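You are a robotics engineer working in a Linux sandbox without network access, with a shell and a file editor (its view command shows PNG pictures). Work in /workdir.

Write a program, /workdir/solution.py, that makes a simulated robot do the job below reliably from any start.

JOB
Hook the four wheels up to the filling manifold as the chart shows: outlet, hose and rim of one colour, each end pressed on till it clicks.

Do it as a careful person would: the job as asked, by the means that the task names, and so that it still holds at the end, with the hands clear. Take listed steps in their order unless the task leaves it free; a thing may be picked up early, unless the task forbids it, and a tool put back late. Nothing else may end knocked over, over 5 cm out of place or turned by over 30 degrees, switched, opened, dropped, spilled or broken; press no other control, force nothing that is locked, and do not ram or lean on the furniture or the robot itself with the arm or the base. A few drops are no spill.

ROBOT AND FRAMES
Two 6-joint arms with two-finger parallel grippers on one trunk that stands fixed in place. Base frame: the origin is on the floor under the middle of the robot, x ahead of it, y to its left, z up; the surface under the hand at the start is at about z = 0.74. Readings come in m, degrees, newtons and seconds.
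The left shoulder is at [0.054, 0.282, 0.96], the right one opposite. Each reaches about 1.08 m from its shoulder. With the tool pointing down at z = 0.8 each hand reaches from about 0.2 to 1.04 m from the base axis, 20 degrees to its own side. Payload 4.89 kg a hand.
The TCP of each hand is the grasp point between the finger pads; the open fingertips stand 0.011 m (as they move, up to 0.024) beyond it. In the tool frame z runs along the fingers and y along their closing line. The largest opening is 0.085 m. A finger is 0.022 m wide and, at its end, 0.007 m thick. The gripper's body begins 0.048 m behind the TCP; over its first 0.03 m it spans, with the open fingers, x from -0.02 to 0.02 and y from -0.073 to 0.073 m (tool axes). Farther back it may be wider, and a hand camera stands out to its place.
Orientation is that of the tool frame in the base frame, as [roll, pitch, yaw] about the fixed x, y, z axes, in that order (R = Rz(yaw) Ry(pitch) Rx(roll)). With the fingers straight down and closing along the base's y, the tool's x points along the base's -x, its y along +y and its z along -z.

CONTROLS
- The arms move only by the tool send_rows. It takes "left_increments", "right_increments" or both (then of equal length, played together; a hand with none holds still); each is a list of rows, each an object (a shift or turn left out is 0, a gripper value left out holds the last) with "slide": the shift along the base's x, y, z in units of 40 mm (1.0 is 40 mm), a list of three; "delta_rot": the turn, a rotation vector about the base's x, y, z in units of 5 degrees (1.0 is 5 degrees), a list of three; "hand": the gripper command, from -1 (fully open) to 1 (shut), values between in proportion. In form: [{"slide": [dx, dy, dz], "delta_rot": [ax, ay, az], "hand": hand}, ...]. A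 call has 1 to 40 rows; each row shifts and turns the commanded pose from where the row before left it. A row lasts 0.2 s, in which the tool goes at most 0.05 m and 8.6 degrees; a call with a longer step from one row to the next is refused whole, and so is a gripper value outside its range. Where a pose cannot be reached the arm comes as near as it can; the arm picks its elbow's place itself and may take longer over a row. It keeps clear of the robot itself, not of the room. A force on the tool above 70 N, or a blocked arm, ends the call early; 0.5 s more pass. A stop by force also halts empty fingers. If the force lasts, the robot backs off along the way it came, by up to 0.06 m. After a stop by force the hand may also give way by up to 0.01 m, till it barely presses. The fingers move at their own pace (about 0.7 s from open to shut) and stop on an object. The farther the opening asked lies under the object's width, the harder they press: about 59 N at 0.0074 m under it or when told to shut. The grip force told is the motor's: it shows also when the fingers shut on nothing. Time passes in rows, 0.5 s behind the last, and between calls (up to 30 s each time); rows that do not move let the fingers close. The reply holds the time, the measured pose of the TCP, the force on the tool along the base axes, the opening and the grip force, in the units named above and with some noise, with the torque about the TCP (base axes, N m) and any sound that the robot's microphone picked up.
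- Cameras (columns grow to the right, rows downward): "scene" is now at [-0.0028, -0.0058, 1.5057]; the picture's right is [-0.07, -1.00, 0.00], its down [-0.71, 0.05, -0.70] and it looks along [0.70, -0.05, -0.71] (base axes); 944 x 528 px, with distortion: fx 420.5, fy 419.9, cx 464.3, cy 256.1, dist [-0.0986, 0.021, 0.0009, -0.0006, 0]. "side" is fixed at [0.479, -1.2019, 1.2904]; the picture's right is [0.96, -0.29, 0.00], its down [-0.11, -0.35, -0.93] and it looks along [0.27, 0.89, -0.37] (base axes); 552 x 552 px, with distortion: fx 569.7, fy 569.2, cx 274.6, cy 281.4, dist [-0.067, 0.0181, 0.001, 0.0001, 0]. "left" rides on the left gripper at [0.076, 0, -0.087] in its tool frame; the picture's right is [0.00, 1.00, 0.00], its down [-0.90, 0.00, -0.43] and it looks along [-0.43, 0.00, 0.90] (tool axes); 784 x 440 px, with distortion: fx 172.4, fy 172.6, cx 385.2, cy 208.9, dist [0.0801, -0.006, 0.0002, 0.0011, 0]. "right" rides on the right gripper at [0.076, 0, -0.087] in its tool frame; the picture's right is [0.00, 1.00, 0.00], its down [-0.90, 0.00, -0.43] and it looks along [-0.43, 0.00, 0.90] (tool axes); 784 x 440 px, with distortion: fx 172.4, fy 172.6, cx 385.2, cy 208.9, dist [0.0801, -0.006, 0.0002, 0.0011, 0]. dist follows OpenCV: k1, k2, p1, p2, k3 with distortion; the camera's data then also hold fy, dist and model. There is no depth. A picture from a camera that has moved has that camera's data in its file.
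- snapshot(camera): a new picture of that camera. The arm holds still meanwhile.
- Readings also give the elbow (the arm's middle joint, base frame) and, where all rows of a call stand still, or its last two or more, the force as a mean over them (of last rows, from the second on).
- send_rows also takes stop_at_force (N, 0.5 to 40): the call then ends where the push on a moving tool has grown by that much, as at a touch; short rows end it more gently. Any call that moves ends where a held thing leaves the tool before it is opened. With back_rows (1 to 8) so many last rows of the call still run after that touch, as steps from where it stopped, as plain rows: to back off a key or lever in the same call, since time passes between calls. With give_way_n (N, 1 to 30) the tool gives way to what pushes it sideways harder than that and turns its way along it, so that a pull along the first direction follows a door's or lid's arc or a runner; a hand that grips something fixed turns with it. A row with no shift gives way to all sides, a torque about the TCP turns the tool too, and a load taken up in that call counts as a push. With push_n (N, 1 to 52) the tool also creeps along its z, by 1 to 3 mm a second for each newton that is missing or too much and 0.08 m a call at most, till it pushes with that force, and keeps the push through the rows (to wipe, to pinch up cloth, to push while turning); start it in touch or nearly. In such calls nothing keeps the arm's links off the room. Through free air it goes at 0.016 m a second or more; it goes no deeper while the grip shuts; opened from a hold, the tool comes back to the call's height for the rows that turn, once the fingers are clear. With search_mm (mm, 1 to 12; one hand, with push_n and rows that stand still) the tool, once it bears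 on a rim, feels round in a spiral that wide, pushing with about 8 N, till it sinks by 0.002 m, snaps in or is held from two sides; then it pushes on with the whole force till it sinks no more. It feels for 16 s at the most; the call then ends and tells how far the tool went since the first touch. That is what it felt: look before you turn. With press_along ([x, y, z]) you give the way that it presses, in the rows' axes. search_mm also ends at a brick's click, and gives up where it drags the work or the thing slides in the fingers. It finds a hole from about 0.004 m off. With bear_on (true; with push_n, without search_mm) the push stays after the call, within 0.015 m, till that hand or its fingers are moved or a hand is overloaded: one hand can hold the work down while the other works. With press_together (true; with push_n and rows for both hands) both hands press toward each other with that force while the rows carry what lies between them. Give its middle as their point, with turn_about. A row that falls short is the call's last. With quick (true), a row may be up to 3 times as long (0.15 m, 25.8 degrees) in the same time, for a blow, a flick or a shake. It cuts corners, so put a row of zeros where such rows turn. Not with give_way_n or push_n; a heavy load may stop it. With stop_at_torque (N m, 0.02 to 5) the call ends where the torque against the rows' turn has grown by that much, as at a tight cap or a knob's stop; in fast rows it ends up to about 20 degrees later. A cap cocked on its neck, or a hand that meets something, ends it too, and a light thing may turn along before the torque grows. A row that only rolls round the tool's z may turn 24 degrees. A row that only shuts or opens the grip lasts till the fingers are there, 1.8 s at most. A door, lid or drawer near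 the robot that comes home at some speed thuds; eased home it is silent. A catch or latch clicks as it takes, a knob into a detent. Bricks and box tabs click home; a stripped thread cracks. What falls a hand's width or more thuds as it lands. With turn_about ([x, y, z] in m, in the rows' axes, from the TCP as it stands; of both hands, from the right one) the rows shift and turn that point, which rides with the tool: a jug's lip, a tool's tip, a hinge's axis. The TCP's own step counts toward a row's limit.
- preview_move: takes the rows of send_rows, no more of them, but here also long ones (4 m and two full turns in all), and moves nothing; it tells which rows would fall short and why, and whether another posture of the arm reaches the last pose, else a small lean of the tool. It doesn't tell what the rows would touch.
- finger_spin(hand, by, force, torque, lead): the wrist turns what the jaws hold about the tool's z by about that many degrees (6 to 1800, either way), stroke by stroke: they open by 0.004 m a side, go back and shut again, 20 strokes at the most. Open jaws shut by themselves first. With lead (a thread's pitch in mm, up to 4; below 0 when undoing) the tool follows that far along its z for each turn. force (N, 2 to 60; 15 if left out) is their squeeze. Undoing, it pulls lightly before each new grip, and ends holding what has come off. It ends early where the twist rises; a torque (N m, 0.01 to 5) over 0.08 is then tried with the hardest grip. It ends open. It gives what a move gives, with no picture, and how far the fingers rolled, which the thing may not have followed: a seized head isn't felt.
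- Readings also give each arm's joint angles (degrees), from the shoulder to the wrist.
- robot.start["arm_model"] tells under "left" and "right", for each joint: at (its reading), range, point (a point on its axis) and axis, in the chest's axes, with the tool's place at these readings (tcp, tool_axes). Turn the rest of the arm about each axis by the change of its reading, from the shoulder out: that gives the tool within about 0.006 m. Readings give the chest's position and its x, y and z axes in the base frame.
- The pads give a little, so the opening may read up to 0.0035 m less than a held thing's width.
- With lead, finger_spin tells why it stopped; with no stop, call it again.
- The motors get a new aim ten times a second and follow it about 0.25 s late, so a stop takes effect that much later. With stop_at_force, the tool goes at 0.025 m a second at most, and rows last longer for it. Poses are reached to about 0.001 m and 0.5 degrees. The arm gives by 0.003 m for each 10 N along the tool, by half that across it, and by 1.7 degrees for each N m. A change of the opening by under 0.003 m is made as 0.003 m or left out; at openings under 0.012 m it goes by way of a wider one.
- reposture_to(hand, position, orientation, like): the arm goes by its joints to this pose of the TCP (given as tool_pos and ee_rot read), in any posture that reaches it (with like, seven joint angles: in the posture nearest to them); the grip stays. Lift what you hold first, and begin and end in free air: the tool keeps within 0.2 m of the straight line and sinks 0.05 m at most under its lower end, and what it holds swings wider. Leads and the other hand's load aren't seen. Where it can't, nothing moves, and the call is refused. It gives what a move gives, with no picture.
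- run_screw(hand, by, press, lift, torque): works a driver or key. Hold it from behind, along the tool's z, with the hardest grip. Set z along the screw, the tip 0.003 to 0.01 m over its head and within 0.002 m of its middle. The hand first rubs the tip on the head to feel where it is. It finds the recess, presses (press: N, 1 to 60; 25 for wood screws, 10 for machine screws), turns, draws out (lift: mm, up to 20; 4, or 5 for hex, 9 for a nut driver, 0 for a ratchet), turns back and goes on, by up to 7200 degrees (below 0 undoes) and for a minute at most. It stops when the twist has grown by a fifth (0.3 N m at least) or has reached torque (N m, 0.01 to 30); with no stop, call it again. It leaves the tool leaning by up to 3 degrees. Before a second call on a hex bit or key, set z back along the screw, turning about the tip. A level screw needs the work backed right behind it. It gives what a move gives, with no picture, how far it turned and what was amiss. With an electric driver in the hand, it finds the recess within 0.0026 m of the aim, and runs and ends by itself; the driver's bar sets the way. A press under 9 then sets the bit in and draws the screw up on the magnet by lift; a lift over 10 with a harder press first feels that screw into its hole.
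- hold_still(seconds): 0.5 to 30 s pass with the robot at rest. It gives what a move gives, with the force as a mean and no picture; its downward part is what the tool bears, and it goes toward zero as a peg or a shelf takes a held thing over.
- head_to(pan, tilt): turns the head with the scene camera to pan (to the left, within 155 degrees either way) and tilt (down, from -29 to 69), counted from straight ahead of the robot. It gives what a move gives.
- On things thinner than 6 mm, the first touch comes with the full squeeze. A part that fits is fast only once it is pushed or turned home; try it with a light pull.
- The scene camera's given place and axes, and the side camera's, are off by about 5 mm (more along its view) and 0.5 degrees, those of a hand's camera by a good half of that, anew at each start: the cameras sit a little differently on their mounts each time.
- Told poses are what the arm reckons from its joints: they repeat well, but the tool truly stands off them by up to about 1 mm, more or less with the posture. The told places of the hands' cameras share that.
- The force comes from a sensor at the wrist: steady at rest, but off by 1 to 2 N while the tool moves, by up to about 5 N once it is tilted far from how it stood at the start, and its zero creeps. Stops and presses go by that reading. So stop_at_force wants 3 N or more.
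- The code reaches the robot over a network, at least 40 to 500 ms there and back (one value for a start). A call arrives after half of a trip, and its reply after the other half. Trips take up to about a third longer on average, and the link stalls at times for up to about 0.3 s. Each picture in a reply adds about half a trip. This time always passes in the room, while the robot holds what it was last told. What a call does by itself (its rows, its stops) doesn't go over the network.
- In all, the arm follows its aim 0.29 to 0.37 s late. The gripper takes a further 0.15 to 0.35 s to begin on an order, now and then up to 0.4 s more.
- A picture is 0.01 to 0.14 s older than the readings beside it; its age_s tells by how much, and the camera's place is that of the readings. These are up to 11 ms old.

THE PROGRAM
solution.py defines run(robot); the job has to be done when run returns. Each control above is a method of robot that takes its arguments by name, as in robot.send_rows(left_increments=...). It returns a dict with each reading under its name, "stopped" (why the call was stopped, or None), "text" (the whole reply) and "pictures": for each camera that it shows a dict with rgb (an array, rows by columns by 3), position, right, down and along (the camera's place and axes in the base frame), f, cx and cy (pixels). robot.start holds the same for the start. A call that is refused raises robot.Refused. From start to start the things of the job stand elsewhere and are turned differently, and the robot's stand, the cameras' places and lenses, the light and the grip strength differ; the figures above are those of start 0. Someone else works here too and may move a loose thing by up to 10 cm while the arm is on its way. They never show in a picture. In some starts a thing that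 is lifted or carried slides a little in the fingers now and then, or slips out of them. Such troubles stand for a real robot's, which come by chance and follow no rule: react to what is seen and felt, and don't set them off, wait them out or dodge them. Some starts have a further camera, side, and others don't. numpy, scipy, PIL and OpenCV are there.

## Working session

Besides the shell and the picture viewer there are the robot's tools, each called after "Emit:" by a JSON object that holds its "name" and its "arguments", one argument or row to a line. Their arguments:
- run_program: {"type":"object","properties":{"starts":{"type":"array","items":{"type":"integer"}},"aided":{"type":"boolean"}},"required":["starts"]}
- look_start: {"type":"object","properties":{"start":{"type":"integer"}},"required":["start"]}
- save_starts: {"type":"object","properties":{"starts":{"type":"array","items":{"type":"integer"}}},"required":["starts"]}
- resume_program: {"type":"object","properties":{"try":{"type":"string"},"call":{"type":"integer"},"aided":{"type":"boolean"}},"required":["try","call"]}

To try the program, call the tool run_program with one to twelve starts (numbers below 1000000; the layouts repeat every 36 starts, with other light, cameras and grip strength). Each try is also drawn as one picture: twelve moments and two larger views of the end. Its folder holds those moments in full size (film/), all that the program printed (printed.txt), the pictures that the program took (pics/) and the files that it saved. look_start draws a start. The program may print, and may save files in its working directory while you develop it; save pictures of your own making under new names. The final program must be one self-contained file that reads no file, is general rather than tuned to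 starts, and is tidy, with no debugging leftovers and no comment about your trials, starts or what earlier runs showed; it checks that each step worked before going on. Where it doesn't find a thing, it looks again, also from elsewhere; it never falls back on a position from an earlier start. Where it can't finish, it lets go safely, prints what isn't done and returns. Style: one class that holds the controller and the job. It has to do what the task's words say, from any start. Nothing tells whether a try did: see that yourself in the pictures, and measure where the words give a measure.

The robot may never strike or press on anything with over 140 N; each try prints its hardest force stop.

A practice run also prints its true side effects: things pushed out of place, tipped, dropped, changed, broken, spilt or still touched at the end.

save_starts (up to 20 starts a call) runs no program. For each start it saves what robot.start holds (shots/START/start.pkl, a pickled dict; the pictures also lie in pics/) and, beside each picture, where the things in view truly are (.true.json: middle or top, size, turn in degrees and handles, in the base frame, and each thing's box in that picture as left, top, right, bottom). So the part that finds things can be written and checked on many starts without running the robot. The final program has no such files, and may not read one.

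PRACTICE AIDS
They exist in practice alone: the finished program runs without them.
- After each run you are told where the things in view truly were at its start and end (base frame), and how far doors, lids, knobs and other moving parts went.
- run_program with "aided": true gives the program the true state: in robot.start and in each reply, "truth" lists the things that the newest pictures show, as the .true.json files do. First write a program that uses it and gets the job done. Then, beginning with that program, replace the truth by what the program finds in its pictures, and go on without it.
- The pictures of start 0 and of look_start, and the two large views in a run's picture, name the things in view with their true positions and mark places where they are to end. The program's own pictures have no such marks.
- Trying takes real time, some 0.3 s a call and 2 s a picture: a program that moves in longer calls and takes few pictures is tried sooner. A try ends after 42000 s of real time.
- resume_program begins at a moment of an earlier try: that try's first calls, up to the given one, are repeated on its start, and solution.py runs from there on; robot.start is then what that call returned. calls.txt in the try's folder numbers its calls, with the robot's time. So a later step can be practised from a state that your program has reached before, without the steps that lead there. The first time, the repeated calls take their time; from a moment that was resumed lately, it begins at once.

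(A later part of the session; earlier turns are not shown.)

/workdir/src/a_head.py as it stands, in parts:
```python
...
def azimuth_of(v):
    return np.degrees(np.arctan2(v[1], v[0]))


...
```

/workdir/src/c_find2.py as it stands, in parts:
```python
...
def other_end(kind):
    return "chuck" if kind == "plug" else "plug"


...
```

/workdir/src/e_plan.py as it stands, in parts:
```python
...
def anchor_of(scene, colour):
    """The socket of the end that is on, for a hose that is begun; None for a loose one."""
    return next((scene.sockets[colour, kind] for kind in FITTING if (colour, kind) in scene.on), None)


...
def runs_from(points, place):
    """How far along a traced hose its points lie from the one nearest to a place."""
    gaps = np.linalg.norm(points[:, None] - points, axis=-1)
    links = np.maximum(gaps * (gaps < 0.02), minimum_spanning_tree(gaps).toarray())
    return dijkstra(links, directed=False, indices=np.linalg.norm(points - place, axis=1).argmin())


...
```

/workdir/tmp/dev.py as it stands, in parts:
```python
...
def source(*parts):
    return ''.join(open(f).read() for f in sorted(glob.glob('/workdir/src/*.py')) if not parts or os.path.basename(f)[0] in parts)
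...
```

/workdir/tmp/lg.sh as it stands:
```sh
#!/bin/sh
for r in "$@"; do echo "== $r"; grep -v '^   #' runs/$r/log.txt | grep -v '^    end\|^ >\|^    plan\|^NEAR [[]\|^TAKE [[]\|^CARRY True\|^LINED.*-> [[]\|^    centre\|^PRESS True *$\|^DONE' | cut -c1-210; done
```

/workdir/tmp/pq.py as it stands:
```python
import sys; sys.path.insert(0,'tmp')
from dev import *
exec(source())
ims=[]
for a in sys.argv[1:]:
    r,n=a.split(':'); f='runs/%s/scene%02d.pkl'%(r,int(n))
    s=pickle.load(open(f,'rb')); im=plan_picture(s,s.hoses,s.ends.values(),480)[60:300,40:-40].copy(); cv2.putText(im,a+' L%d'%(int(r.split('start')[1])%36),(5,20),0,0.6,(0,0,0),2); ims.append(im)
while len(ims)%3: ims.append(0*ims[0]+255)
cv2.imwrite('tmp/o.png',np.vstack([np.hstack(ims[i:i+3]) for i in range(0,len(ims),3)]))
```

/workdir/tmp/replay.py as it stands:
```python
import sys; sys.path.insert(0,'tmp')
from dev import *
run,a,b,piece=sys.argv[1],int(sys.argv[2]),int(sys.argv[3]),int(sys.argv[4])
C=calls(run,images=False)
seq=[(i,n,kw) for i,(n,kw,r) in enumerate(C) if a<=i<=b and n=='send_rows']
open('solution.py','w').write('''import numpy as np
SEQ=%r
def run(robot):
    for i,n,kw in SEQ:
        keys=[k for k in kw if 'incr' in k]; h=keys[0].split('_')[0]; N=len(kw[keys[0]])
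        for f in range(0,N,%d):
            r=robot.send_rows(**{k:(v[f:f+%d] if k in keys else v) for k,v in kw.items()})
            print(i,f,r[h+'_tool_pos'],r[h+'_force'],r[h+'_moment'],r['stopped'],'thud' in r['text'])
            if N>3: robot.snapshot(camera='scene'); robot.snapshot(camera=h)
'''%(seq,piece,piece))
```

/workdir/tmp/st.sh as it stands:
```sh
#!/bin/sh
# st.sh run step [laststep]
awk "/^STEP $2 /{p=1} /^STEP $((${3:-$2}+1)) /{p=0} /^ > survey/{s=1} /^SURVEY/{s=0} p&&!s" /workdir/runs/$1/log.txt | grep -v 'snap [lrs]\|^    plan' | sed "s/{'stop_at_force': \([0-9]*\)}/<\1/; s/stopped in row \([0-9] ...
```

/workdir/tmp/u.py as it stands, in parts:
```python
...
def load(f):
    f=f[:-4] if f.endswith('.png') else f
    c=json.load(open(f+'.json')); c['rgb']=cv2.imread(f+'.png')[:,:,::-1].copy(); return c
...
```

View /workdir/tmp/o.png

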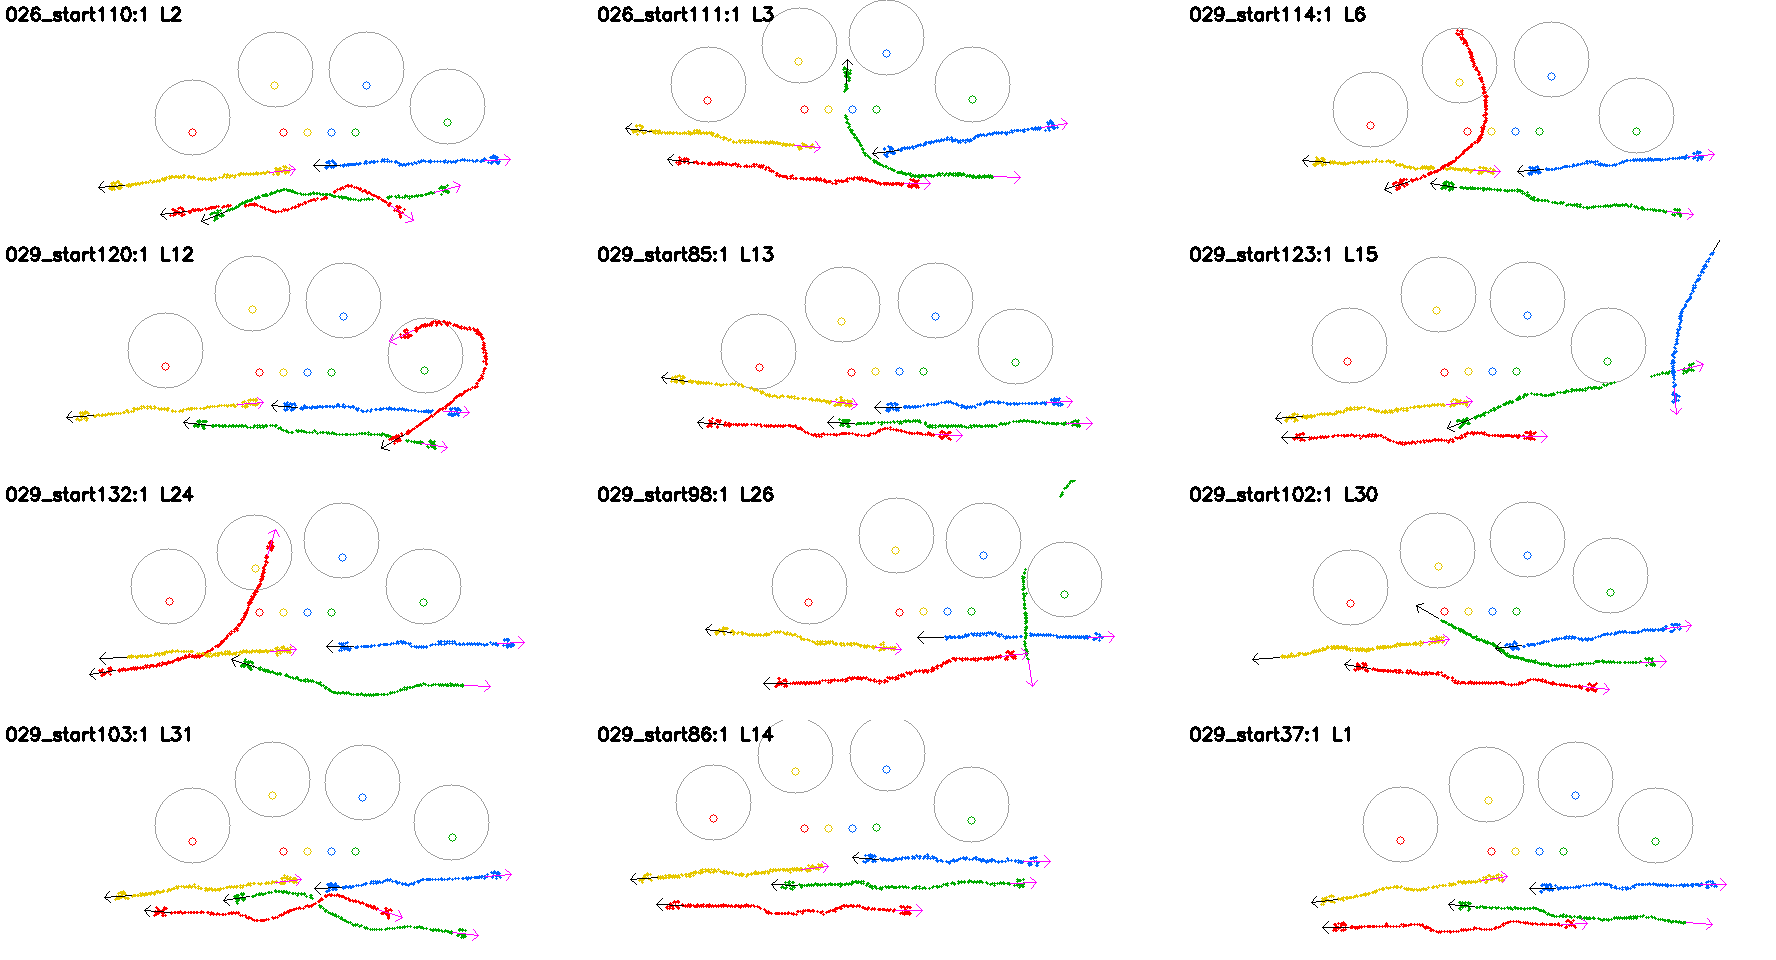

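```bash
cd /workdir && for r in 029_start37 029_start86; do tmp/lg.sh $r | sed 's/SURVEY True on/S/; s/{.*//' | grep -v '^S \|^LAID\|^INCOMPLETE 8' | cut -c1-170; done; python tmp/pq.py $(for i in 3 4 5 6 7 8 9 10 11 12 13 14 15 16 17; do echo 029_start37:$i; done)
```

```text
== 029_start37
STEP 1 right blue plug cost 3.0 | grasp c1.8 slant 45 open 0.036 az -90 at [ 0.72 -0.14  0.75] | seat az -80 c0.0 | hang False land [ 0.72 -0.33]
STEP 2 right blue chuck cost 0.6 | grasp c0.1 slant 45 open 0.036 az 39 at [ 0.74 -0.34  0.76] | seat az 90 c0.0 | hang False land [ 0.8  -0.12]
STEP 3 right green chuck cost 0.6 | grasp c0.1 slant 45 open 0.036 az 86 at [ 0.65 -0.45  0.75] | seat az 110 c0.0 | hang False land [ 0.68 -0.05]
STEP 4 right green plug cost 1.7 | grasp c0.9 slant 55 open 0.036 az -66 at [ 0.7  -0.01  0.75] | seat az -10 c0.0 | hang False land [ 0.82 -0.37]
STEP 5 left yellow hose cost 2.7 | grasp c0.7 slant 90 open 0.036 az -79 at [0.71 0.27 0.74] beyond 0.06 | hang False to [0.71 0.39 0.78] az -90
STEP 6 left yellow chuck cost 5.9 | grasp c0.7 slant 55 open 0.036 az 99 at [0.72 0.09 0.75] | seat az -90 c0.0 | hang True land [ 0.69 -0.09]
STEP 7 left yellow plug cost 1.1 | grasp c1.0 slant 55 open 0.036 az 16 at [ 0.73 -0.14  0.76] | seat az 10 c0.1 | hang False land [ 0.9  -0.02]
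STEP 8 left red chuck cost 5.1 | grasp c0.1 slant 45 open 0.036 az 91 at [ 0.65 -0.19  0.75] | seat az -100 c0.0 | hang True land [ 0.67 -0.18]
INCOMPLETE 14 ['red plug']
STEP 9 left red hose cost 7.5 | grasp c0.1 slant 90 open 0.036 az 19 at [0.64 0.08 0.77] beyond 0.24 | hang False to [0.77 0.01 0.82] az 72
INCOMPLETE 14 ['red plug']
STEP 10 left red hose cost 7.7 | grasp c0.1 slant 90 open 0.036 az 12 at [0.63 0.09 0.77] beyond 0.24 | hang False to [0.77 0.01 0.82] az 72
INCOMPLETE 14 ['red plug']
STEP 11 right red hose cost 7.5 | grasp c0.1 slant 90 open 0.036 az 22 at [0.63 0.08 0.77] beyond 0.24 | hang False to [0.77 0.01 0.82] az 72
INCOMPLETE 14 ['red plug']
STEP 12 right red hose cost 8.2 | grasp c0.2 slant 90 open 0.036 az 9 at [0.63 0.08 0.78] beyond 0.24 | hang False to [0.77 0.01 0.82] az 72
INCOMPLETE 14 ['red plug']
STEP 13 right red hose cost 8.4 | grasp c0.2 slant 90 open 0.036 az 22 at [0.63 0.09 0.77] beyond 0.24 | hang False to [0.75 0.02 0.82] az 66
INCOMPLETE 14 ['red plug']
STEP 14 left red hose cost 9.7 | grasp c0.2 slant 90 open 0.036 az 30 at [0.66 0.09 0.79] beyond 0.27 | hang False to [0.76 0.04 0.85] az 66
INCOMPLETE 14 ['red plug']
STEP 15 right red hose cost 8.9 | grasp c0.3 slant 90 open 0.036 az 49 at [0.63 0.08 0.78] beyond 0.24 | hang False to [0.77 0.01 0.82] az 72
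STEP 16 left red plug cost 4.6 | grasp c3.7 slant 65 open 0.036 az -68 at [ 0.71 -0.05  0.75] | seat az 10 c0.0 | hang False land [0.82 0.17]
real 3539.6635162830353 cpu 224.517571654
== 029_start86
STEP 1 left yellow plug cost 3.6 | grasp c0.1 slant 45 open 0.036 az -87 at [0.74 0.5  0.75] | seat az 70 c0.0 | hang True land [0.76 0.33]
STEP 2 left yellow hose cost 4.8 | grasp c0.3 slant 90 open 0.036 az -47 at [0.89 0.27 0.81] beyond 0.15 | hang False to [0.78 0.24 0.87] az -60
STEP 3 left yellow chuck cost 1.7 | grasp c1.0 slant 55 open 0.036 az -10 at [0.76 0.31 0.75] | seat az -80 c0.0 | hang False land [0.85 0.12]
STEP 4 left red chuck cost 3.9 | grasp c0.1 slant 45 open 0.036 az 89 at [ 0.68 -0.04  0.75] | seat az -100 c0.0 | hang True land [ 0.75 -0.  ]
STEP 5 left red hose cost 2.5 | grasp c0.0 slant 90 open 0.036 az 61 at [0.74 0.04 0.75] beyond 0.06 | hang False to [0.73 0.05 0.77] az 66
STEP 6 left red plug cost 2.8 | grasp c0.6 slant 55 open 0.036 az 49 at [0.71 0.01 0.75] | seat az 10 c0.6 | hang False land [0.87 0.36]
STEP 7 right blue hose cost 5.6 | grasp c0.7 slant 90 open 0.036 az 90 at [ 0.78 -0.26  0.74] beyond 0.06 | hang True to [ 0.73 -0.14  0.78] az -90
STEP 8 left green hose cost 2.1 | grasp c0.0 slant 90 open 0.036 az 67 at [ 0.77 -0.04  0.75] beyond 0.06 | hang False to [ 0.73 -0.15  0.77] az 90
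STEP 9 right blue plug cost 8.5 | grasp c0.6 slant 55 open 0.036 az 86 at [ 0.74 -0.43  0.75] | seat az -10 c0.0 | hang True land [ 0.76 -0.13]
STEP 10 right blue hose cost 3.3 | grasp c0.7 slant 90 open 0.036 az 43 at [ 0.91 -0.09  0.8 ] beyond 0.06 | hang False to [ 0.77 -0.11  0.79] az 66
STEP 11 right blue chuck cost 2.9 | grasp c1.9 slant 55 open 0.027 az 41 at [ 0.76 -0.13  0.75] | seat az 70 c0.0 | hang False land [0.85 0.07]
STEP 12 right green chuck cost 0.4 | grasp c0.1 slant 45 open 0.036 az 95 at [ 0.73 -0.22  0.75] | seat az 100 c0.0 | hang False land [0.75 0.17]
STEP 13 left green hose cost 3.0 | grasp c0.8 slant 90 open 0.027 az -58 at [0.8  0.1  0.75] beyond 0.06 | hang False to [0.76 0.15 0.77] az -72
STEP 14 left green plug cost 1.4 | grasp c0.6 slant 55 open 0.036 az -60 at [0.74 0.19 0.75] | seat az -10 c0.0 | hang False land [ 0.86 -0.18]
real 2962.202419757843 cpu 241.259203216
```

View /workdir/tmp/o.png

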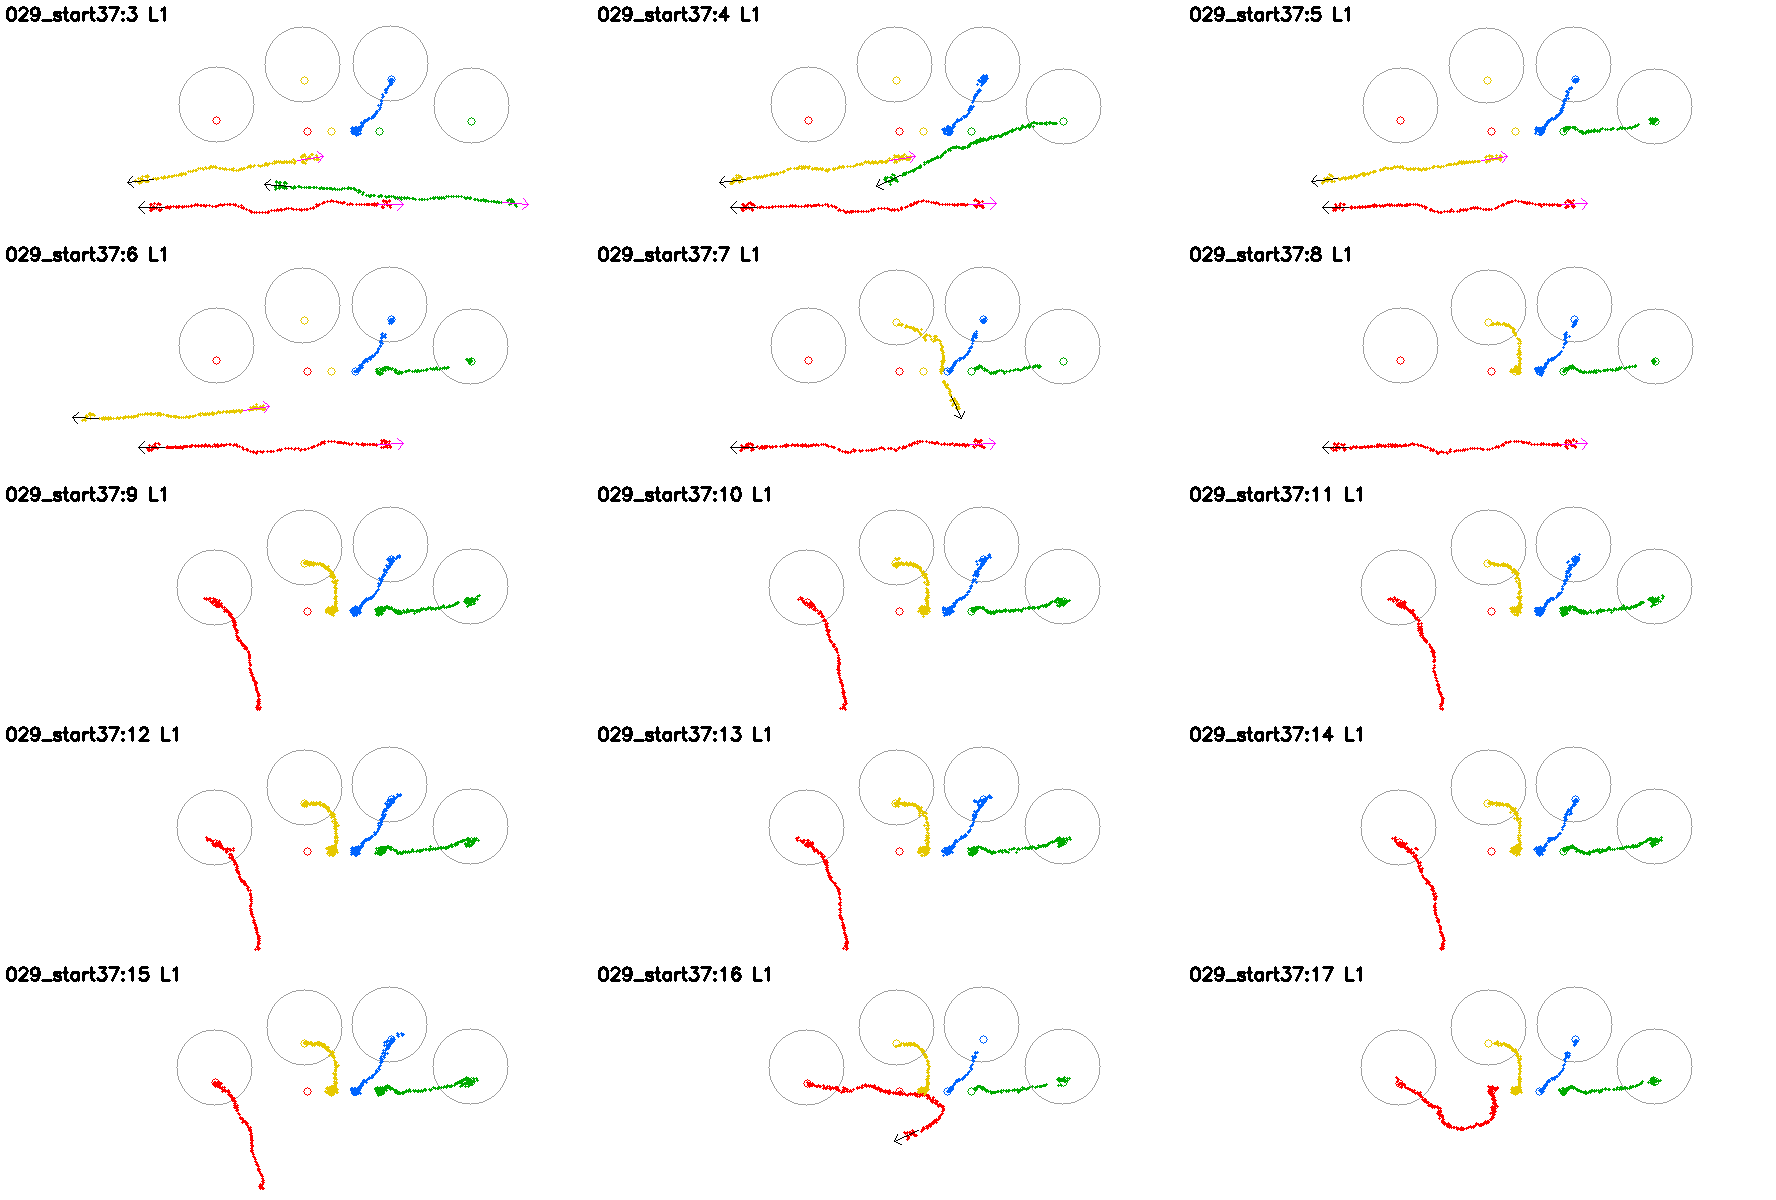

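```bash
cd /workdir && tmp/st.sh 029_start37 8 9 | grep -v '^   #.* 4  \['
```

```text
STEP 8 left red chuck cost 5.1 | grasp c0.1 slant 45 open 0.036 az 91 at [ 0.65 -0.19  0.75] | seat az -100 c0.0 | hang True land [ 0.67 -0.18]
 > put_on
 > take
   #304 l t1054 40  [0.6491, -0.1789, 1.1006] F [0.6, 2.5, -1.0] w 0.0363  
   #305 l t1066 9 <6 [0.6491, -0.1795, 0.8209] F [1.3, 1.9, -0.7] w 0.0363  
   #306 l t1069 2 <6 [0.6496, -0.1805, 0.7871] F [0.4, 1.6, -0.7] w 0.0363  
NEAR [ 0.6486 -0.1904  0.7492] [ 0.02 -1.   -0.  ] m0.16 [-1.1 -1.3  0. ]
   #308 l t1072 7 <7 [0.6486, -0.1811, 0.7664] F [0.8, 1.8, -0.2] w 0.0363  
   #309 l t1074 1  [0.6486, -0.1811, 0.7665] F [1.0, 1.6, 0.0] w 0.018  
TAKE [-0.0057  0.      0.0188] [0.7  0.   0.71] m0.00 0.018
 > carry
   #310 l t1107 31 <5 [0.6435, 0.2972, 1.2713] F [1.4, -1.1, -0.5] w 0.018  
   #311 l t1134 40 <5 [0.7176, -0.046, 1.1539] F [0.8, -0.3, -1.0] w 0.018  
   #312 l t1144 14 <5 [0.8003, 0.1207, 1.0236] F [0.4, 0.5, -0.7] w 0.018  
CARRY True
 > line_up
   #313 l t1151 13 <7 [0.8512, 0.1788, 0.9051] F [0.2, 1.5, -1.3] w 0.018  
   #315 l t1155 6 <7 [0.8016, 0.1866, 0.9037] F [1.0, 1.6, -1.4] w 0.018  
LINED [-0.0057  0.      0.0188] [0.7  0.   0.71] m0.00 -> [-0.0061  0.      0.0184] [0.7  0.   0.71] m0.00 socket [0.8216 0.1658 0.818 ]
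    centre [0.7987 0.1696 0.8939] None
 > press_on
   #318 l t1161 2 <5 [0.8249, 0.1831, 0.8534] F [0.6, 2.4, -1.3] w 0.018  
   #319 l t1162 3  [0.8249, 0.1831, 0.8535] F [0.5, 2.0, -1.2] w 0.018  
   #320 l t1164 7 <8 [0.8248, 0.1827, 0.849] F [0.5, 1.5, -0.2] w 0.018 STOP 6  
   #321 l t1182 5 {'push_n': 10, 'search_mm': 5, 'press_along': [-0.0, -0.0, -1.0]} [0.8212, 0.1829, 0.8461] F [5.0, 0.3, 5.0] w 0.018  ['the left tool went since the fir
   #322 l t1184 5  [0.8202, 0.1834, 0.8461] F [4.6, 1.3, 4.8] w 0.018  
   #328 l t1197 6  [0.8196, 0.1835, 0.8408] F [3.8, 3.1, -1.1] w 0.018  
PRESS True 
 > leave
   #330 l t1200 1  [0.8195, 0.1832, 0.8406] F [0.7, 2.0, -1.1] w 0.0317  
   #331 l t1206 6 <8 [0.8311, 0.2518, 0.9209] F [0.7, 1.7, -1.3] w 0.0317  
DONE
 > withdraw
   #332 l t1215 7 <5 [0.8312, 0.2518, 1.1001] F [0.3, 1.8, -1.4] w 0.0317  
   #333 l t1222 28  [0.6803, 0.2195, 1.1003] F [0.8, -0.9, 0.0] w 0.0317  
SURVEY True on bc bp gc gp rc yc yp {'yellow hose': 1}
STEP 9 left red hose cost 7.5 | grasp c0.1 slant 90 open 0.036 az 19 at [0.64 0.08 0.77] beyond 0.24 | hang False to [0.77 0.01 0.82] az 72
 > lay_anew
 > take
   #356 l t1274 30  [0.5923, 0.0658, 1.1006] F [0.4, -1.9, 0.3] w 0.0361  
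   #357 l t1286 9 <6 [0.5931, 0.0661, 0.8234] F [0.2, -2.1, 0.5] w 0.0361  
   #358 l t1289 2 <6 [0.6119, 0.0722, 0.7971] F [0.2, -2.3, 0.1] w 0.0361  
   #359 l t1292 7 <7 [0.6252, 0.0773, 0.7797] F [0.1, -2.1, -0.1] w 0.0361  
   #360 l t1294 1  [0.6252, 0.0773, 0.7796] F [0.1, -2.3, -0.2] w 0.0053  
TAKE [-0.005   0.      0.0114] [ 1.    0.   -0.01] m0.00 0.0053
 > carry
   #361 l t1306 14 <5 [0.699, 0.1114, 1.0097] F [0.7, -1.1, -0.6] w 0.0053  
   #362 l t1316 14 <5 [0.7685, 0.011, 0.8627] F [0.8, -1.6, 0.4] w 0.0053  
CARRY True
   #363 l t1319 3 <4 [0.7677, 0.0106, 0.8226] F [0.7, -1.4, 0.3] w 0.0053  
   #364 l t1321 1  [0.7677, 0.0106, 0.8226] F [1.0, -1.1, 0.4] w 0.0323  
   #365 l t1323 6  [0.7676, 0.0105, 0.8624] F [1.2, -0.9, -0.6] w 0.0323  
LAID
 > withdraw
   #366 l t1334 8 <5 [0.7677, 0.0106, 1.1] F [0.8, -1.3, -0.3] w 0.0323  
   #367 l t1339 16  [0.6806, 0.2208, 1.1] F [0.8, -1.6, 0.0] w 0.0323  
SURVEY True on bc bp gc gp rc yc yp {'yellow hose': 1, 'red hose': 1}
```

```bash
cd /workdir && python tmp/replay.py runs/029_start37 361 366 5 && sed -i "s/if N>3: robot.snapshot(camera='scene'); robot.snapshot(camera=h)/robot.snapshot(camera='scene'); robot.snapshot(camera='right')/" solution.py && tail -2 solution.py | cut -c1-200
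```

```text
            print(i,f,r[h+'_tool_pos'],r[h+'_force'],r[h+'_moment'],r['stopped'],'thud' in r['text'])
            robot.snapshot(camera='scene'); robot.snapshot(camera='right')
```

Emit:
{"name": "resume_program", "arguments": {
  "try": "029_start37",
  "call": 360
}}

```text
start 37: the program ran to its end; ended at 1359 s after 36 calls; force stops 0; side effects: none; picture: runs/032_start37/film.png
truly, at the start (base frame, m): red filling hose middle [0.643, 0.05, 0.744]; red hose plug middle [0.641, 0.299, 0.749], turned -173.0 degrees; red valve chuck middle [0.648, -0.191, 0.749], turned -176.0 degrees; green filling hose middle [0.669, -0.211, 0.744]; green hose plug middle [0.687, 0.037, 0.749], turned -177.0 degrees; green valve chuck middle [0.652, -0.452, 0.749], turned 180.0 degrees; yellow filling hose middle [0.722, 0.146, 0.745]; yellow hose plug middle [0.697, 0.323, 0.749], turned -165.0 degrees; yellow valve chuck middle [0.742, -0.025, 0.749], turned -169.0 degrees; blue filling hose middle [0.73, -0.311, 0.745]; blue hose plug middle [0.723, -0.132, 0.749], turned -169.0 degrees; blue valve chuck middle [0.732, -0.482, 0.749], turned -173.0 degrees; red-rimmed wheel middle [0.855, 0.165, 0.779], turned -90.0 degrees; green-rimmed wheel middle [0.855, -0.365, 0.779], turned -90.0 degrees
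truly, at the end (base frame, m): red filling hose middle [0.774, 0.008, 0.81]; red hose plug middle [0.598, -0.036, 0.749], turned 68.0 degrees; red valve chuck middle [0.817, 0.167, 0.83], turned 81.0 degrees; green filling hose middle [0.81, -0.267, 0.951]; green hose plug middle [0.8, -0.175, 0.822], turned -55.0 degrees; green valve chuck middle [0.82, -0.365, 0.83], turned -70.0 degrees; yellow filling hose middle [0.851, -0.065, 0.917]; yellow hose plug middle [0.8, -0.075, 0.822], turned 77.0 degrees; yellow valve chuck middle [0.9, -0.017, 0.83], turned 46.0 degrees; blue filling hose middle [0.853, -0.166, 0.919]; blue hose plug middle [0.8, -0.125, 0.822], turned -81.0 degrees; blue valve chuck middle [0.907, -0.198, 0.83], turned -45.0 degrees; yellow-rimmed wheel middle [0.934, -0.017, 0.779], turned -89.0 degrees; red-rimmed wheel middle [0.85, 0.169, 0.779], turned -87.0 degrees; blue-rimmed wheel middle [0.941, -0.196, 0.779], turned -87.0 degrees
361 0 [0.6316, 0.0812, 0.8676] [0.0, -2.2, -0.6] [0.26, 0.01, 0.09] None False
361 5 [0.6742, 0.1, 0.9565] [0.5, -1.8, -0.5] [0.24, 0.09, 0.03] None False
361 10 [0.6995, 0.1111, 1.0096] [0.2, -0.7, -0.9] [0.08, 0.06, -0.03] None False
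362 0 [0.7385, 0.0587, 0.9793] [0.9, -1.1, 0.4] [0.11, 0.15, -0.03] None False
362 5 [0.7574, 0.0285, 0.9069] [0.9, -1.2, 0.4] [0.11, 0.17, -0.02] None False
362 10 [0.7682, 0.0112, 0.8632] [0.7, -1.0, 0.4] [0.06, 0.17, 0.0] None False
363 0 [0.7674, 0.0108, 0.8224] [0.8, -1.3, 0.2] [0.12, 0.21, -0.03] None False
364 0 [0.7673, 0.0107, 0.8225] [1.0, -1.2, 0.2] [0.12, 0.22, 0.0] None False
365 0 [0.7675, 0.0105, 0.8628] [0.6, -1.5, -0.4] [0.16, 0.16, -0.05] None False
365 5 [0.7674, 0.0105, 0.8625] [0.8, -1.1, -0.1] [0.11, 0.17, -0.05] None False
366 0 [0.7673, 0.0107, 1.0328] [1.2, -1.2, -0.4] [0.17, 0.17, -0.01] None False
366 5 [0.7676, 0.0107, 1.0999] [0.8, -1.0, -0.1] [0.14, 0.14, -0.01] None False
```

```bash
cd /workdir && cat > tmp/mo.py <<'E'
import cv2,glob,numpy as np,sys
run,cam=sys.argv[1:3]; x0,y0,x1,y1=map(int,sys.argv[3:7]); n=int(sys.argv[7]) if len(sys.argv)>7 else 12; cols=int(sys.argv[8]) if len(sys.argv)>8 else 4
fs=sorted(f for f in glob.glob('runs/%s/pics/*_%s.png'%(run,cam)))[-n:]
ims=[cv2.imread(f)[y0:y1,x0:x1] for f in fs]
while len(ims)%cols: ims.append(0*ims[0])
im=np.vstack([np.hstack(ims[i:i+cols]) for i in range(0,len(ims),cols)])
k=1700/im.shape[1]; cv2.imwrite('tmp/o.png',cv2.resize(im,None,fx=k,fy=k,interpolation=cv2.INTER_AREA if k<1 else cv2.INTER_CUBIC))
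E
python tmp/mo.py 032_start37 scene 280 90 600 350
```

```text
(no output)
```

View /workdir/tmp/o.png

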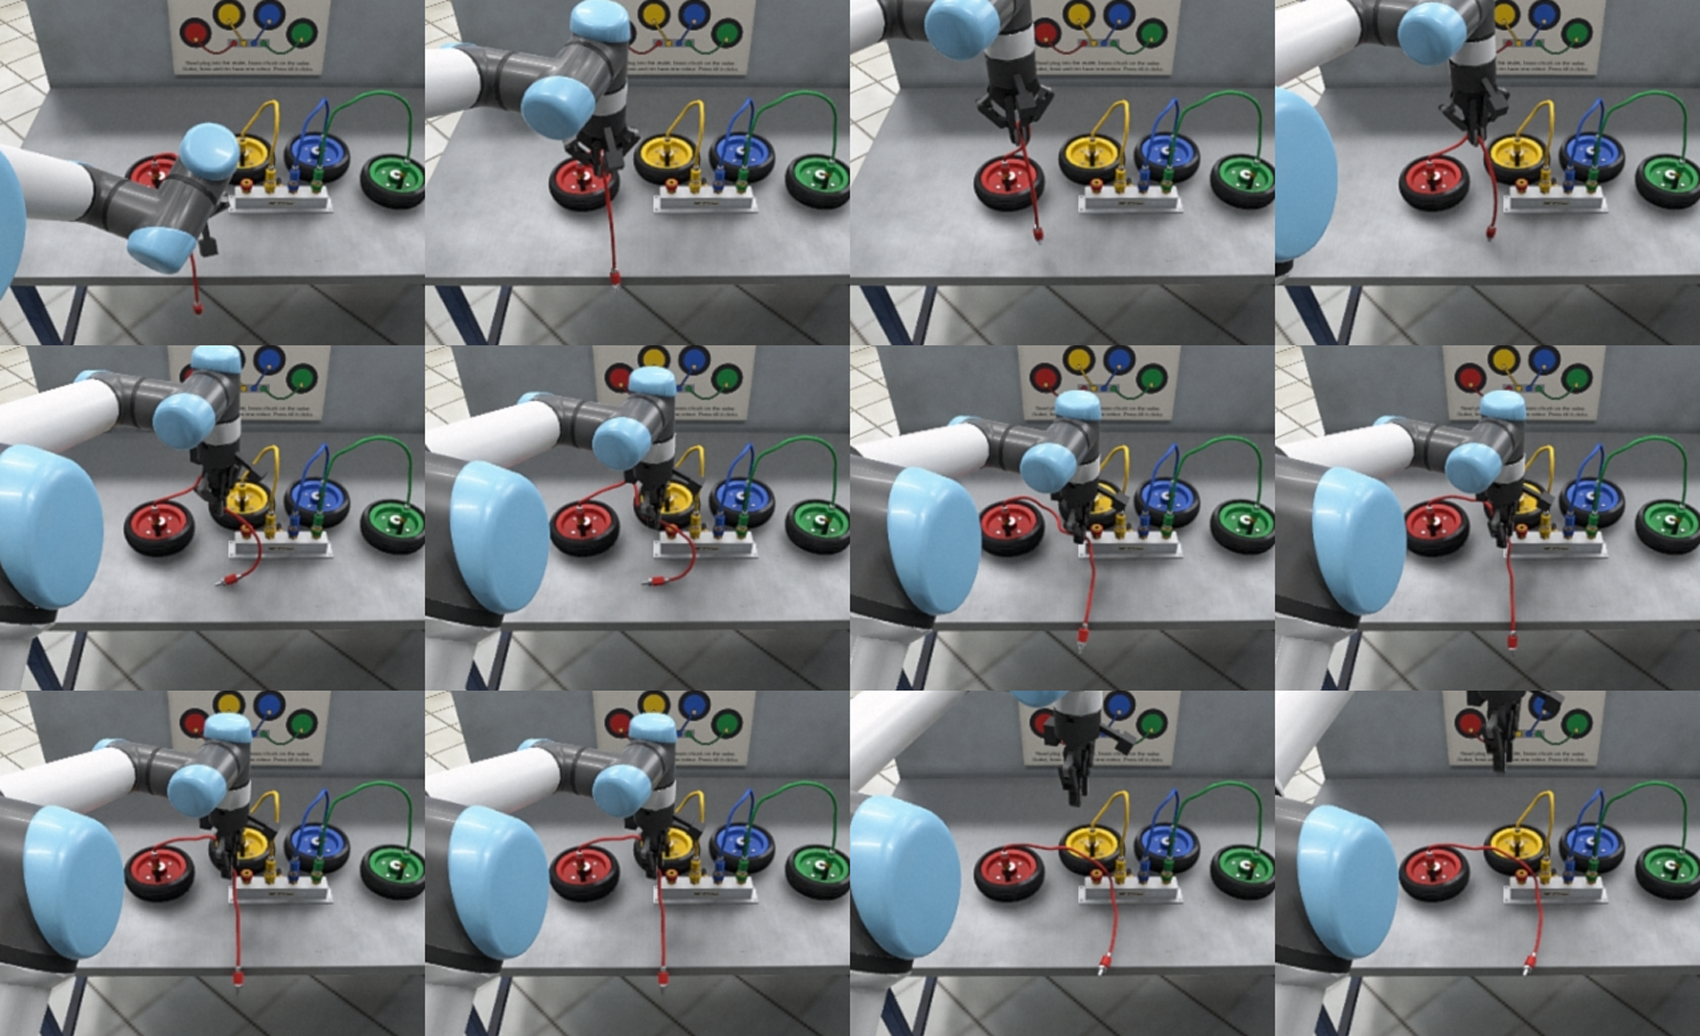

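```bash
cd /workdir && cat > tmp/land.py <<'E'
import sys,re; sys.path.insert(0,'tmp')
from dev import *
exec(source())
rows=[]
for run in sys.argv[1:]:
    L=open(run+'/log.txt').read().split('\nSTEP ')[1:]
    for blk in L:
        head=blk.split('\n')[0]; w=head.split()
        if w[1]=='None' or 'RESEAT' in head or w[3]=='hose' or '\nDONE' not in blk: continue
        k=int(w[0]); c,kind=w[2:4]
        try: s0=pickle.load(open(run+'/scene%02d.pkl'%k,'rb')); s1=pickle.load(open(run+'/scene%02d.pkl'%(k+1),'rb'))
        except: continue
        if anchor_of(s0,c) is not None: continue
        land=np.array([float(x) for x in re.search(r'land \[(.*)\]',head).group(1).split()]+[TABLE])
        m=s1.manifold; f=s1.ends.get((c,other_end(kind))); sock=s1.sockets[c,kind]
        az=int(re.search(r'seat az (-?\d+)',head).group(1))
        b0=(land-m.middle)@m.front
        nxt=[x.split('\n')[0].split() for x in L if x.startswith('%d '%(k+1))]
        nx=nxt[0][3] if nxt and len(nxt[0])>3 else ''
        if f: act='before %.3f z %.3f r %.3f az %4.0f axis %4.0f'%((f.middle-m.middle)@m.front,f.middle[2]-TABLE,np.hypot(*(f.middle-sock)[:2]),azimuth_of(f.middle-sock),azimuth_of(f.axis))
        else:
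            P=s1.hoses[c]; p=P[runs_from(P,sock).argmax()]; act='LOST   %.3f z %.3f'%((p-m.middle)@m.front,p[2]-TABLE)
        rows.append('%-6s %-5s %s %s seat %4d | plan before %.3f r %.3f az %4.0f | %s %s'%(c,kind,'hang' if 'hang True' in head else 'drag',run[-12:].replace('_start',':').rjust(8)[-7:],az,b0,np.hypot(*(land-sock)[:2]),azimuth_of(land-sock),act,'SHIFT' if nx=='hose' else ''))
print('\n'.join(sorted(rows)))
E
python tmp/land.py runs/029_start* runs/026_start*
```

```text
blue   chuck drag /029:98 seat   90 | plan before 0.091 r 0.227 az  157 | before 0.047 z 0.062 r 0.167 az -168 axis  136 SHIFT
blue   chuck drag /029:98 seat  100 | plan before 0.050 r 0.216 az  138 | before 0.047 z 0.033 r 0.198 az  143 axis -180 
blue   chuck hang /026:52 seat   90 | plan before 0.089 r 0.224 az  155 | before 0.046 z 0.021 r 0.209 az  140 axis  140 
blue   chuck hang /026:55 seat  100 | plan before 0.091 r 0.223 az  145 | before 0.062 z 0.032 r 0.231 az  132 axis  127 
blue   chuck hang 029:102 seat   90 | plan before 0.092 r 0.225 az  157 | before 0.047 z 0.025 r 0.220 az  137 axis  171 
blue   chuck hang 029:114 seat   90 | plan before 0.091 r 0.214 az  156 | before 0.033 z 0.030 r 0.211 az  131 axis  174 
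blue   chuck hang 029:120 seat   90 | plan before 0.090 r 0.216 az  154 | before 0.041 z 0.025 r 0.221 az  131 axis  172 
blue   plug  drag /026:40 seat  -70 | plan before 0.080 r 0.220 az -111 | before 0.062 z 0.024 r 0.216 az -106 axis -126 
blue   plug  drag /026:44 seat -110 | plan before 0.093 r 0.224 az -114 | before 0.091 z 0.026 r 0.228 az -113 axis -119 
blue   plug  drag /026:46 seat  -70 | plan before 0.089 r 0.223 az -114 | before 0.066 z 0.021 r 0.218 az -108 axis -133 
blue   plug  drag /026:47 seat -110 | plan before 0.091 r 0.223 az -114 | before 0.078 z 0.026 r 0.227 az -110 axis -117 
blue   plug  drag /026:49 seat -110 | plan before 0.082 r 0.221 az -111 | before 0.080 z 0.024 r 0.226 az -111 axis -119 
blue   plug  drag /026:53 seat -110 | plan before 0.071 r 0.225 az -108 | before 0.064 z 0.025 r 0.228 az -106 axis -110 
blue   plug  drag /026:67 seat  -10 | plan before 0.060 r 0.224 az -106 | before 0.025 z 0.016 r 0.203 az  -97 axis -145 SHIFT
blue   plug  drag /029:37 seat  -80 | plan before 0.081 r 0.222 az -111 | before 0.061 z 0.022 r 0.225 az -106 axis -120 
blue   plug  drag /029:41 seat  -10 | plan before 0.061 r 0.204 az -107 | before 0.022 z 0.012 r 0.189 az  -97 axis -146 SHIFT
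blue   plug  drag /029:85 seat -110 | plan before 0.080 r 0.221 az -111 | before 0.069 z 0.021 r 0.226 az -108 axis -133 
blue   plug  drag /029:89 seat -110 | plan before 0.072 r 0.225 az -108 | before 0.065 z 0.027 r 0.228 az -106 axis -110 
blue   plug  drag 026:111 seat -100 | plan before 0.089 r 0.223 az -113 | before 0.081 z 0.024 r 0.226 az -111 axis -119 
blue   plug  drag 029:103 seat  -10 | plan before 0.063 r 0.224 az -106 | before 0.024 z 0.014 r 0.205 az  -96 axis -148 SHIFT
blue   plug  drag 029:132 seat  -70 | plan before 0.080 r 0.229 az -110 | before 0.044 z 0.018 r 0.220 az -101 axis -148 
blue   plug  hang /029:86 seat  -10 | plan before 0.091 r 0.222 az -114 | before -0.018 z 0.053 r 0.197 az  -84 axis -139 SHIFT
blue   plug  hang 026:110 seat  100 | plan before 0.110 r 0.223 az  119 | before 0.097 z 0.023 r 0.241 az  114 axis  122 
blue   plug  hang 029:123 seat  120 | plan before 0.129 r 0.227 az  125 | before 0.129 z 0.009 r 0.250 az  122 axis  158 
green  chuck drag /026:40 seat  110 | plan before 0.118 r 0.378 az  112 | before 0.098 z 0.009 r 0.378 az  108 axis  114 SHIFT
green  chuck drag /026:44 seat  110 | plan before 0.109 r 0.315 az  113 | before 0.097 z 0.009 r 0.354 az  109 axis  102 
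green  chuck drag /026:46 seat  110 | plan before 0.109 r 0.338 az  111 | before 0.090 z 0.009 r 0.374 az  106 axis  109 
green  chuck drag /026:47 seat  110 | plan before 0.111 r 0.376 az  109 | before 0.091 z 0.009 r 0.372 az  106 axis  112 SHIFT
green  chuck drag /026:49 seat  110 | plan before 0.111 r 0.289 az  114 | before 0.106 z 0.009 r 0.337 az  110 axis   89 
green  chuck drag /026:50 seat  100 | plan before 0.081 r 0.377 az  103 | before 0.065 z 0.009 r 0.375 az  100 axis  104 SHIFT
green  chuck drag /026:52 seat  110 | plan before 0.119 r 0.314 az  116 | before 0.104 z 0.009 r 0.358 az  110 axis  108 
green  chuck drag /026:53 seat  110 | plan before 0.098 r 0.382 az  108 | before 0.093 z 0.009 r 0.379 az  108 axis  103 SHIFT
green  chuck drag /026:55 seat  110 | plan before 0.111 r 0.343 az  110 | before 0.098 z 0.009 r 0.381 az  106 axis  110 
green  chuck drag /026:67 seat  110 | plan before 0.110 r 0.381 az  111 | before 0.099 z 0.009 r 0.363 az  110 axis  109 
green  chuck drag /029:37 seat  110 | plan before 0.121 r 0.346 az  114 | before 0.100 z 0.009 r 0.378 az  109 axis  114 
green  chuck drag /029:41 seat   10 | plan before 0.100 r 0.374 az  108 | before 0.055 z 0.009 r 0.336 az  102 axis  107 SHIFT
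green  chuck drag /029:85 seat  110 | plan before 0.110 r 0.304 az  115 | before 0.103 z 0.009 r 0.339 az  111 axis   99 
green  chuck drag /029:86 seat  100 | plan before 0.099 r 0.364 az  108 | before 0.086 z 0.009 r 0.368 az  106 axis  109 SHIFT
green  chuck drag /029:89 seat  110 | plan before 0.098 r 0.385 az  108 | before 0.092 z 0.009 r 0.380 az  107 axis  110 SHIFT
green  chuck drag 026:110 seat  110 | plan before 0.150 r 0.385 az  116 | before 0.132 z 0.009 r 0.391 az  113 axis  122 SHIFT
green  chuck drag 029:102 seat  110 | plan before 0.062 r 0.327 az  108 | before 0.047 z 0.009 r 0.369 az  104 axis  104 SHIFT
green  chuck drag 029:103 seat  110 | plan before 0.101 r 0.377 az  110 | before 0.075 z 0.009 r 0.377 az  106 axis  110 SHIFT
green  chuck drag 029:114 seat  110 | plan before 0.120 r 0.340 az  111 | before 0.101 z 0.009 r 0.373 az  106 axis  109 
green  chuck drag 029:120 seat  110 | plan before 0.109 r 0.385 az  107 | before 0.098 z 0.009 r 0.381 az  105 axis  111 
green  chuck drag 029:123 seat  110 | plan before 0.091 r 0.243 az  117 | before 0.101 z 0.009 r 0.306 az  114 axis   78 
green  chuck drag 029:132 seat  110 | plan before 0.120 r 0.313 az  115 | before 0.106 z 0.009 r 0.354 az  109 axis  104 SHIFT
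green  chuck hang /029:98 seat  110 | plan before 0.120 r 0.381 az  114 | before 0.120 z 0.009 r 0.387 az  114 axis  118 SHIFT
green  chuck hang 026:111 seat   90 | plan before 0.136 r 0.381 az  114 | before 0.171 z 0.009 r 0.371 az  121 axis  134 
red    chuck drag /029:85 seat   90 | plan before 0.119 r 0.269 az  119 | before 0.129 z 0.009 r 0.323 az  116 axis   90 
red    chuck drag /029:89 seat  100 | plan before 0.085 r 0.218 az  122 | before 0.088 z 0.009 r 0.268 az  116 axis   65 
red    chuck hang /026:40 seat -110 | plan before 0.139 r 0.383 az -113 | LOST   0.206 z 0.004 SHIFT
red    chuck hang /026:44 seat -110 | plan before 0.120 r 0.381 az -114 | before 0.157 z 0.010 r 0.391 az -119 axis -125 
red    chuck hang /026:46 seat -110 | plan before 0.129 r 0.379 az -112 | before 0.174 z 0.009 r 0.387 az -119 axis -128 
red    chuck hang /026:49 seat -100 | plan before 0.111 r 0.384 az -108 | before 0.194 z 0.009 r 0.393 az -120 axis -133 
red    chuck hang /026:50 seat -100 | plan before 0.101 r 0.379 az -106 | before 0.143 z 0.009 r 0.382 az -113 axis -121 SHIFT
red    chuck hang /026:52 seat -100 | plan before 0.100 r 0.384 az -107 | before 0.156 z 0.009 r 0.380 az -116 axis -124 
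red    chuck hang /026:53 seat -110 | plan before 0.129 r 0.385 az -112 | before 0.162 z 0.009 r 0.395 az -117 axis -123 
red    chuck hang /026:55 seat -110 | plan before 0.131 r 0.388 az -113 | before 0.175 z 0.009 r 0.399 az -119 axis -127 
red    chuck hang /029:37 seat -100 | plan before 0.131 r 0.378 az -113 | LOST   0.204 z 0.004 SHIFT
red    chuck hang /029:41 seat -100 | plan before 0.140 r 0.382 az -113 | before 0.149 z 0.009 r 0.396 az -114 axis -121 SHIFT
red    chuck hang /029:86 seat -100 | plan before 0.100 r 0.382 az -108 | before 0.141 z 0.009 r 0.398 az -113 axis -121 SHIFT
red    chuck hang 026:111 seat -100 | plan before 0.098 r 0.381 az -107 | before 0.148 z 0.009 r 0.391 az -114 axis -121 
red    chuck hang 029:102 seat -100 | plan before 0.102 r 0.377 az -107 | before 0.146 z 0.009 r 0.387 az -114 axis -133 
red    chuck hang 029:103 seat  -10 | plan before 0.102 r 0.385 az -108 | before -0.041 z 0.034 r 0.341 az  -86 axis  -95 SHIFT
red    chuck hang 029:123 seat -110 | plan before 0.131 r 0.383 az -113 | before 0.169 z 0.009 r 0.409 az -117 axis -119 
red    plug  drag /026:67 seat  -70 | plan before 0.091 r 0.386 az -103 | before 0.060 z 0.009 r 0.374 az  -99 axis -109 SHIFT
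red    plug  drag /029:98 seat  -70 | plan before 0.134 r 0.388 az -110 | before 0.109 z 0.009 r 0.368 az -107 axis -110 
red    plug  drag 026:110 seat -100 | plan before 0.100 r 0.389 az -105 | before 0.083 z 0.009 r 0.378 az -103 axis -101 SHIFT
red    plug  drag 029:132 seat -110 | plan before 0.100 r 0.378 az -105 | before 0.117 z 0.009 r 0.373 az -108 axis  -84 
red    plug  hang /026:47 seat   10 | plan before 0.040 r 0.378 az   96 | before -0.054 z 0.014 r 0.355 az   81 axis   99 
red    plug  hang 029:114 seat   50 | plan before 0.038 r 0.387 az   96 | before 0.023 z 0.009 r 0.387 az   94 axis  103 
red    plug  hang 029:120 seat  -50 | plan before 0.120 r 0.384 az -108 | before 0.055 z 0.019 r 0.385 az  -98 axis -112 
yellow chuck hang /026:47 seat  -90 | plan before 0.091 r 0.225 az -148 | before 0.046 z 0.038 r 0.211 az -135 axis -164 
yellow chuck hang /026:49 seat  -90 | plan before 0.071 r 0.222 az -142 | LOST   -0.018 z 0.052 SHIFT
yellow chuck hang /026:53 seat  -90 | plan before 0.089 r 0.220 az -156 | before 0.055 z 0.021 r 0.216 az -141 axis -151 
yellow chuck hang /029:37 seat  -90 | plan before 0.111 r 0.225 az -161 | before 0.069 z 0.016 r 0.209 az -144 axis -155 
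yellow chuck hang /029:85 seat -100 | plan before 0.100 r 0.218 az -154 | before 0.096 z 0.014 r 0.244 az -142 axis -155 
yellow chuck hang /029:89 seat  -90 | plan before 0.089 r 0.224 az -155 | before 0.024 z 0.064 r 0.226 az -127 axis -152 
yellow chuck hang /029:98 seat   90 | plan before 0.099 r 0.229 az  174 | before 0.045 z 0.013 r 0.201 az  150 axis -175 
yellow chuck hang 026:111 seat  -90 | plan before 0.087 r 0.231 az -144 | LOST   -0.022 z 0.052 SHIFT
yellow chuck hang 029:102 seat -100 | plan before 0.102 r 0.228 az -149 | before 0.075 z 0.022 r 0.246 az -133 axis -167 
yellow chuck hang 029:120 seat  -90 | plan before 0.050 r 0.223 az -144 | before -0.047 z 0.038 r 0.188 az -116 axis -105 SHIFT
yellow chuck hang 029:132 seat -100 | plan before 0.110 r 0.221 az -155 | before 0.091 z 0.027 r 0.235 az -141 axis -171 
yellow plug  drag 026:110 seat  110 | plan before 0.089 r 0.179 az  120 | before 0.039 z 0.009 r 0.050 az  140 axis -106 SHIFT
yellow plug  hang /026:40 seat -110 | plan before 0.130 r 0.226 az -125 | before 0.120 z 0.012 r 0.238 az -120 axis -157 
yellow plug  hang /026:44 seat -110 | plan before 0.092 r 0.224 az -113 | before 0.126 z 0.023 r 0.244 az -120 axis -124 
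yellow plug  hang /026:46 seat -120 | plan before 0.129 r 0.225 az -125 | before 0.138 z 0.015 r 0.254 az -123 axis   53 SHIFT
yellow plug  hang /026:50 seat   70 | plan before 0.092 r 0.225 az  114 | before 0.044 z 0.013 r 0.228 az  101 axis  131 SHIFT
yellow plug  hang /026:52 seat   70 | plan before 0.087 r 0.221 az  114 | before 0.040 z 0.013 r 0.231 az  100 axis  127 SHIFT
yellow plug  hang /026:55 seat   70 | plan before 0.091 r 0.226 az  114 | before 0.043 z 0.011 r 0.231 az  101 axis  130 SHIFT
yellow plug  hang /026:67 seat   60 | plan before 0.090 r 0.223 az  114 | before 0.041 z 0.012 r 0.231 az  100 axis  127 SHIFT
yellow plug  hang /029:41 seat   70 | plan before 0.089 r 0.224 az  114 | before 0.045 z 0.012 r 0.239 az  101 axis  129 SHIFT
yellow plug  hang /029:86 seat   70 | plan before 0.089 r 0.225 az  113 | before 0.041 z 0.009 r 0.235 az  100 axis  136 SHIFT
yellow plug  hang 029:103 seat   60 | plan before 0.090 r 0.224 az  114 | before 0.037 z 0.012 r 0.230 az  100 axis  124 SHIFT
yellow plug  hang 029:114 seat   20 | plan before 0.089 r 0.224 az  114 | before -0.004 z 0.058 r 0.216 az   89 axis  144 SHIFT
yellow plug  hang 029:123 seat   70 | plan before 0.088 r 0.225 az  114 | before 0.039 z 0.009 r 0.234 az  100 axis  136 SHIFT
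```

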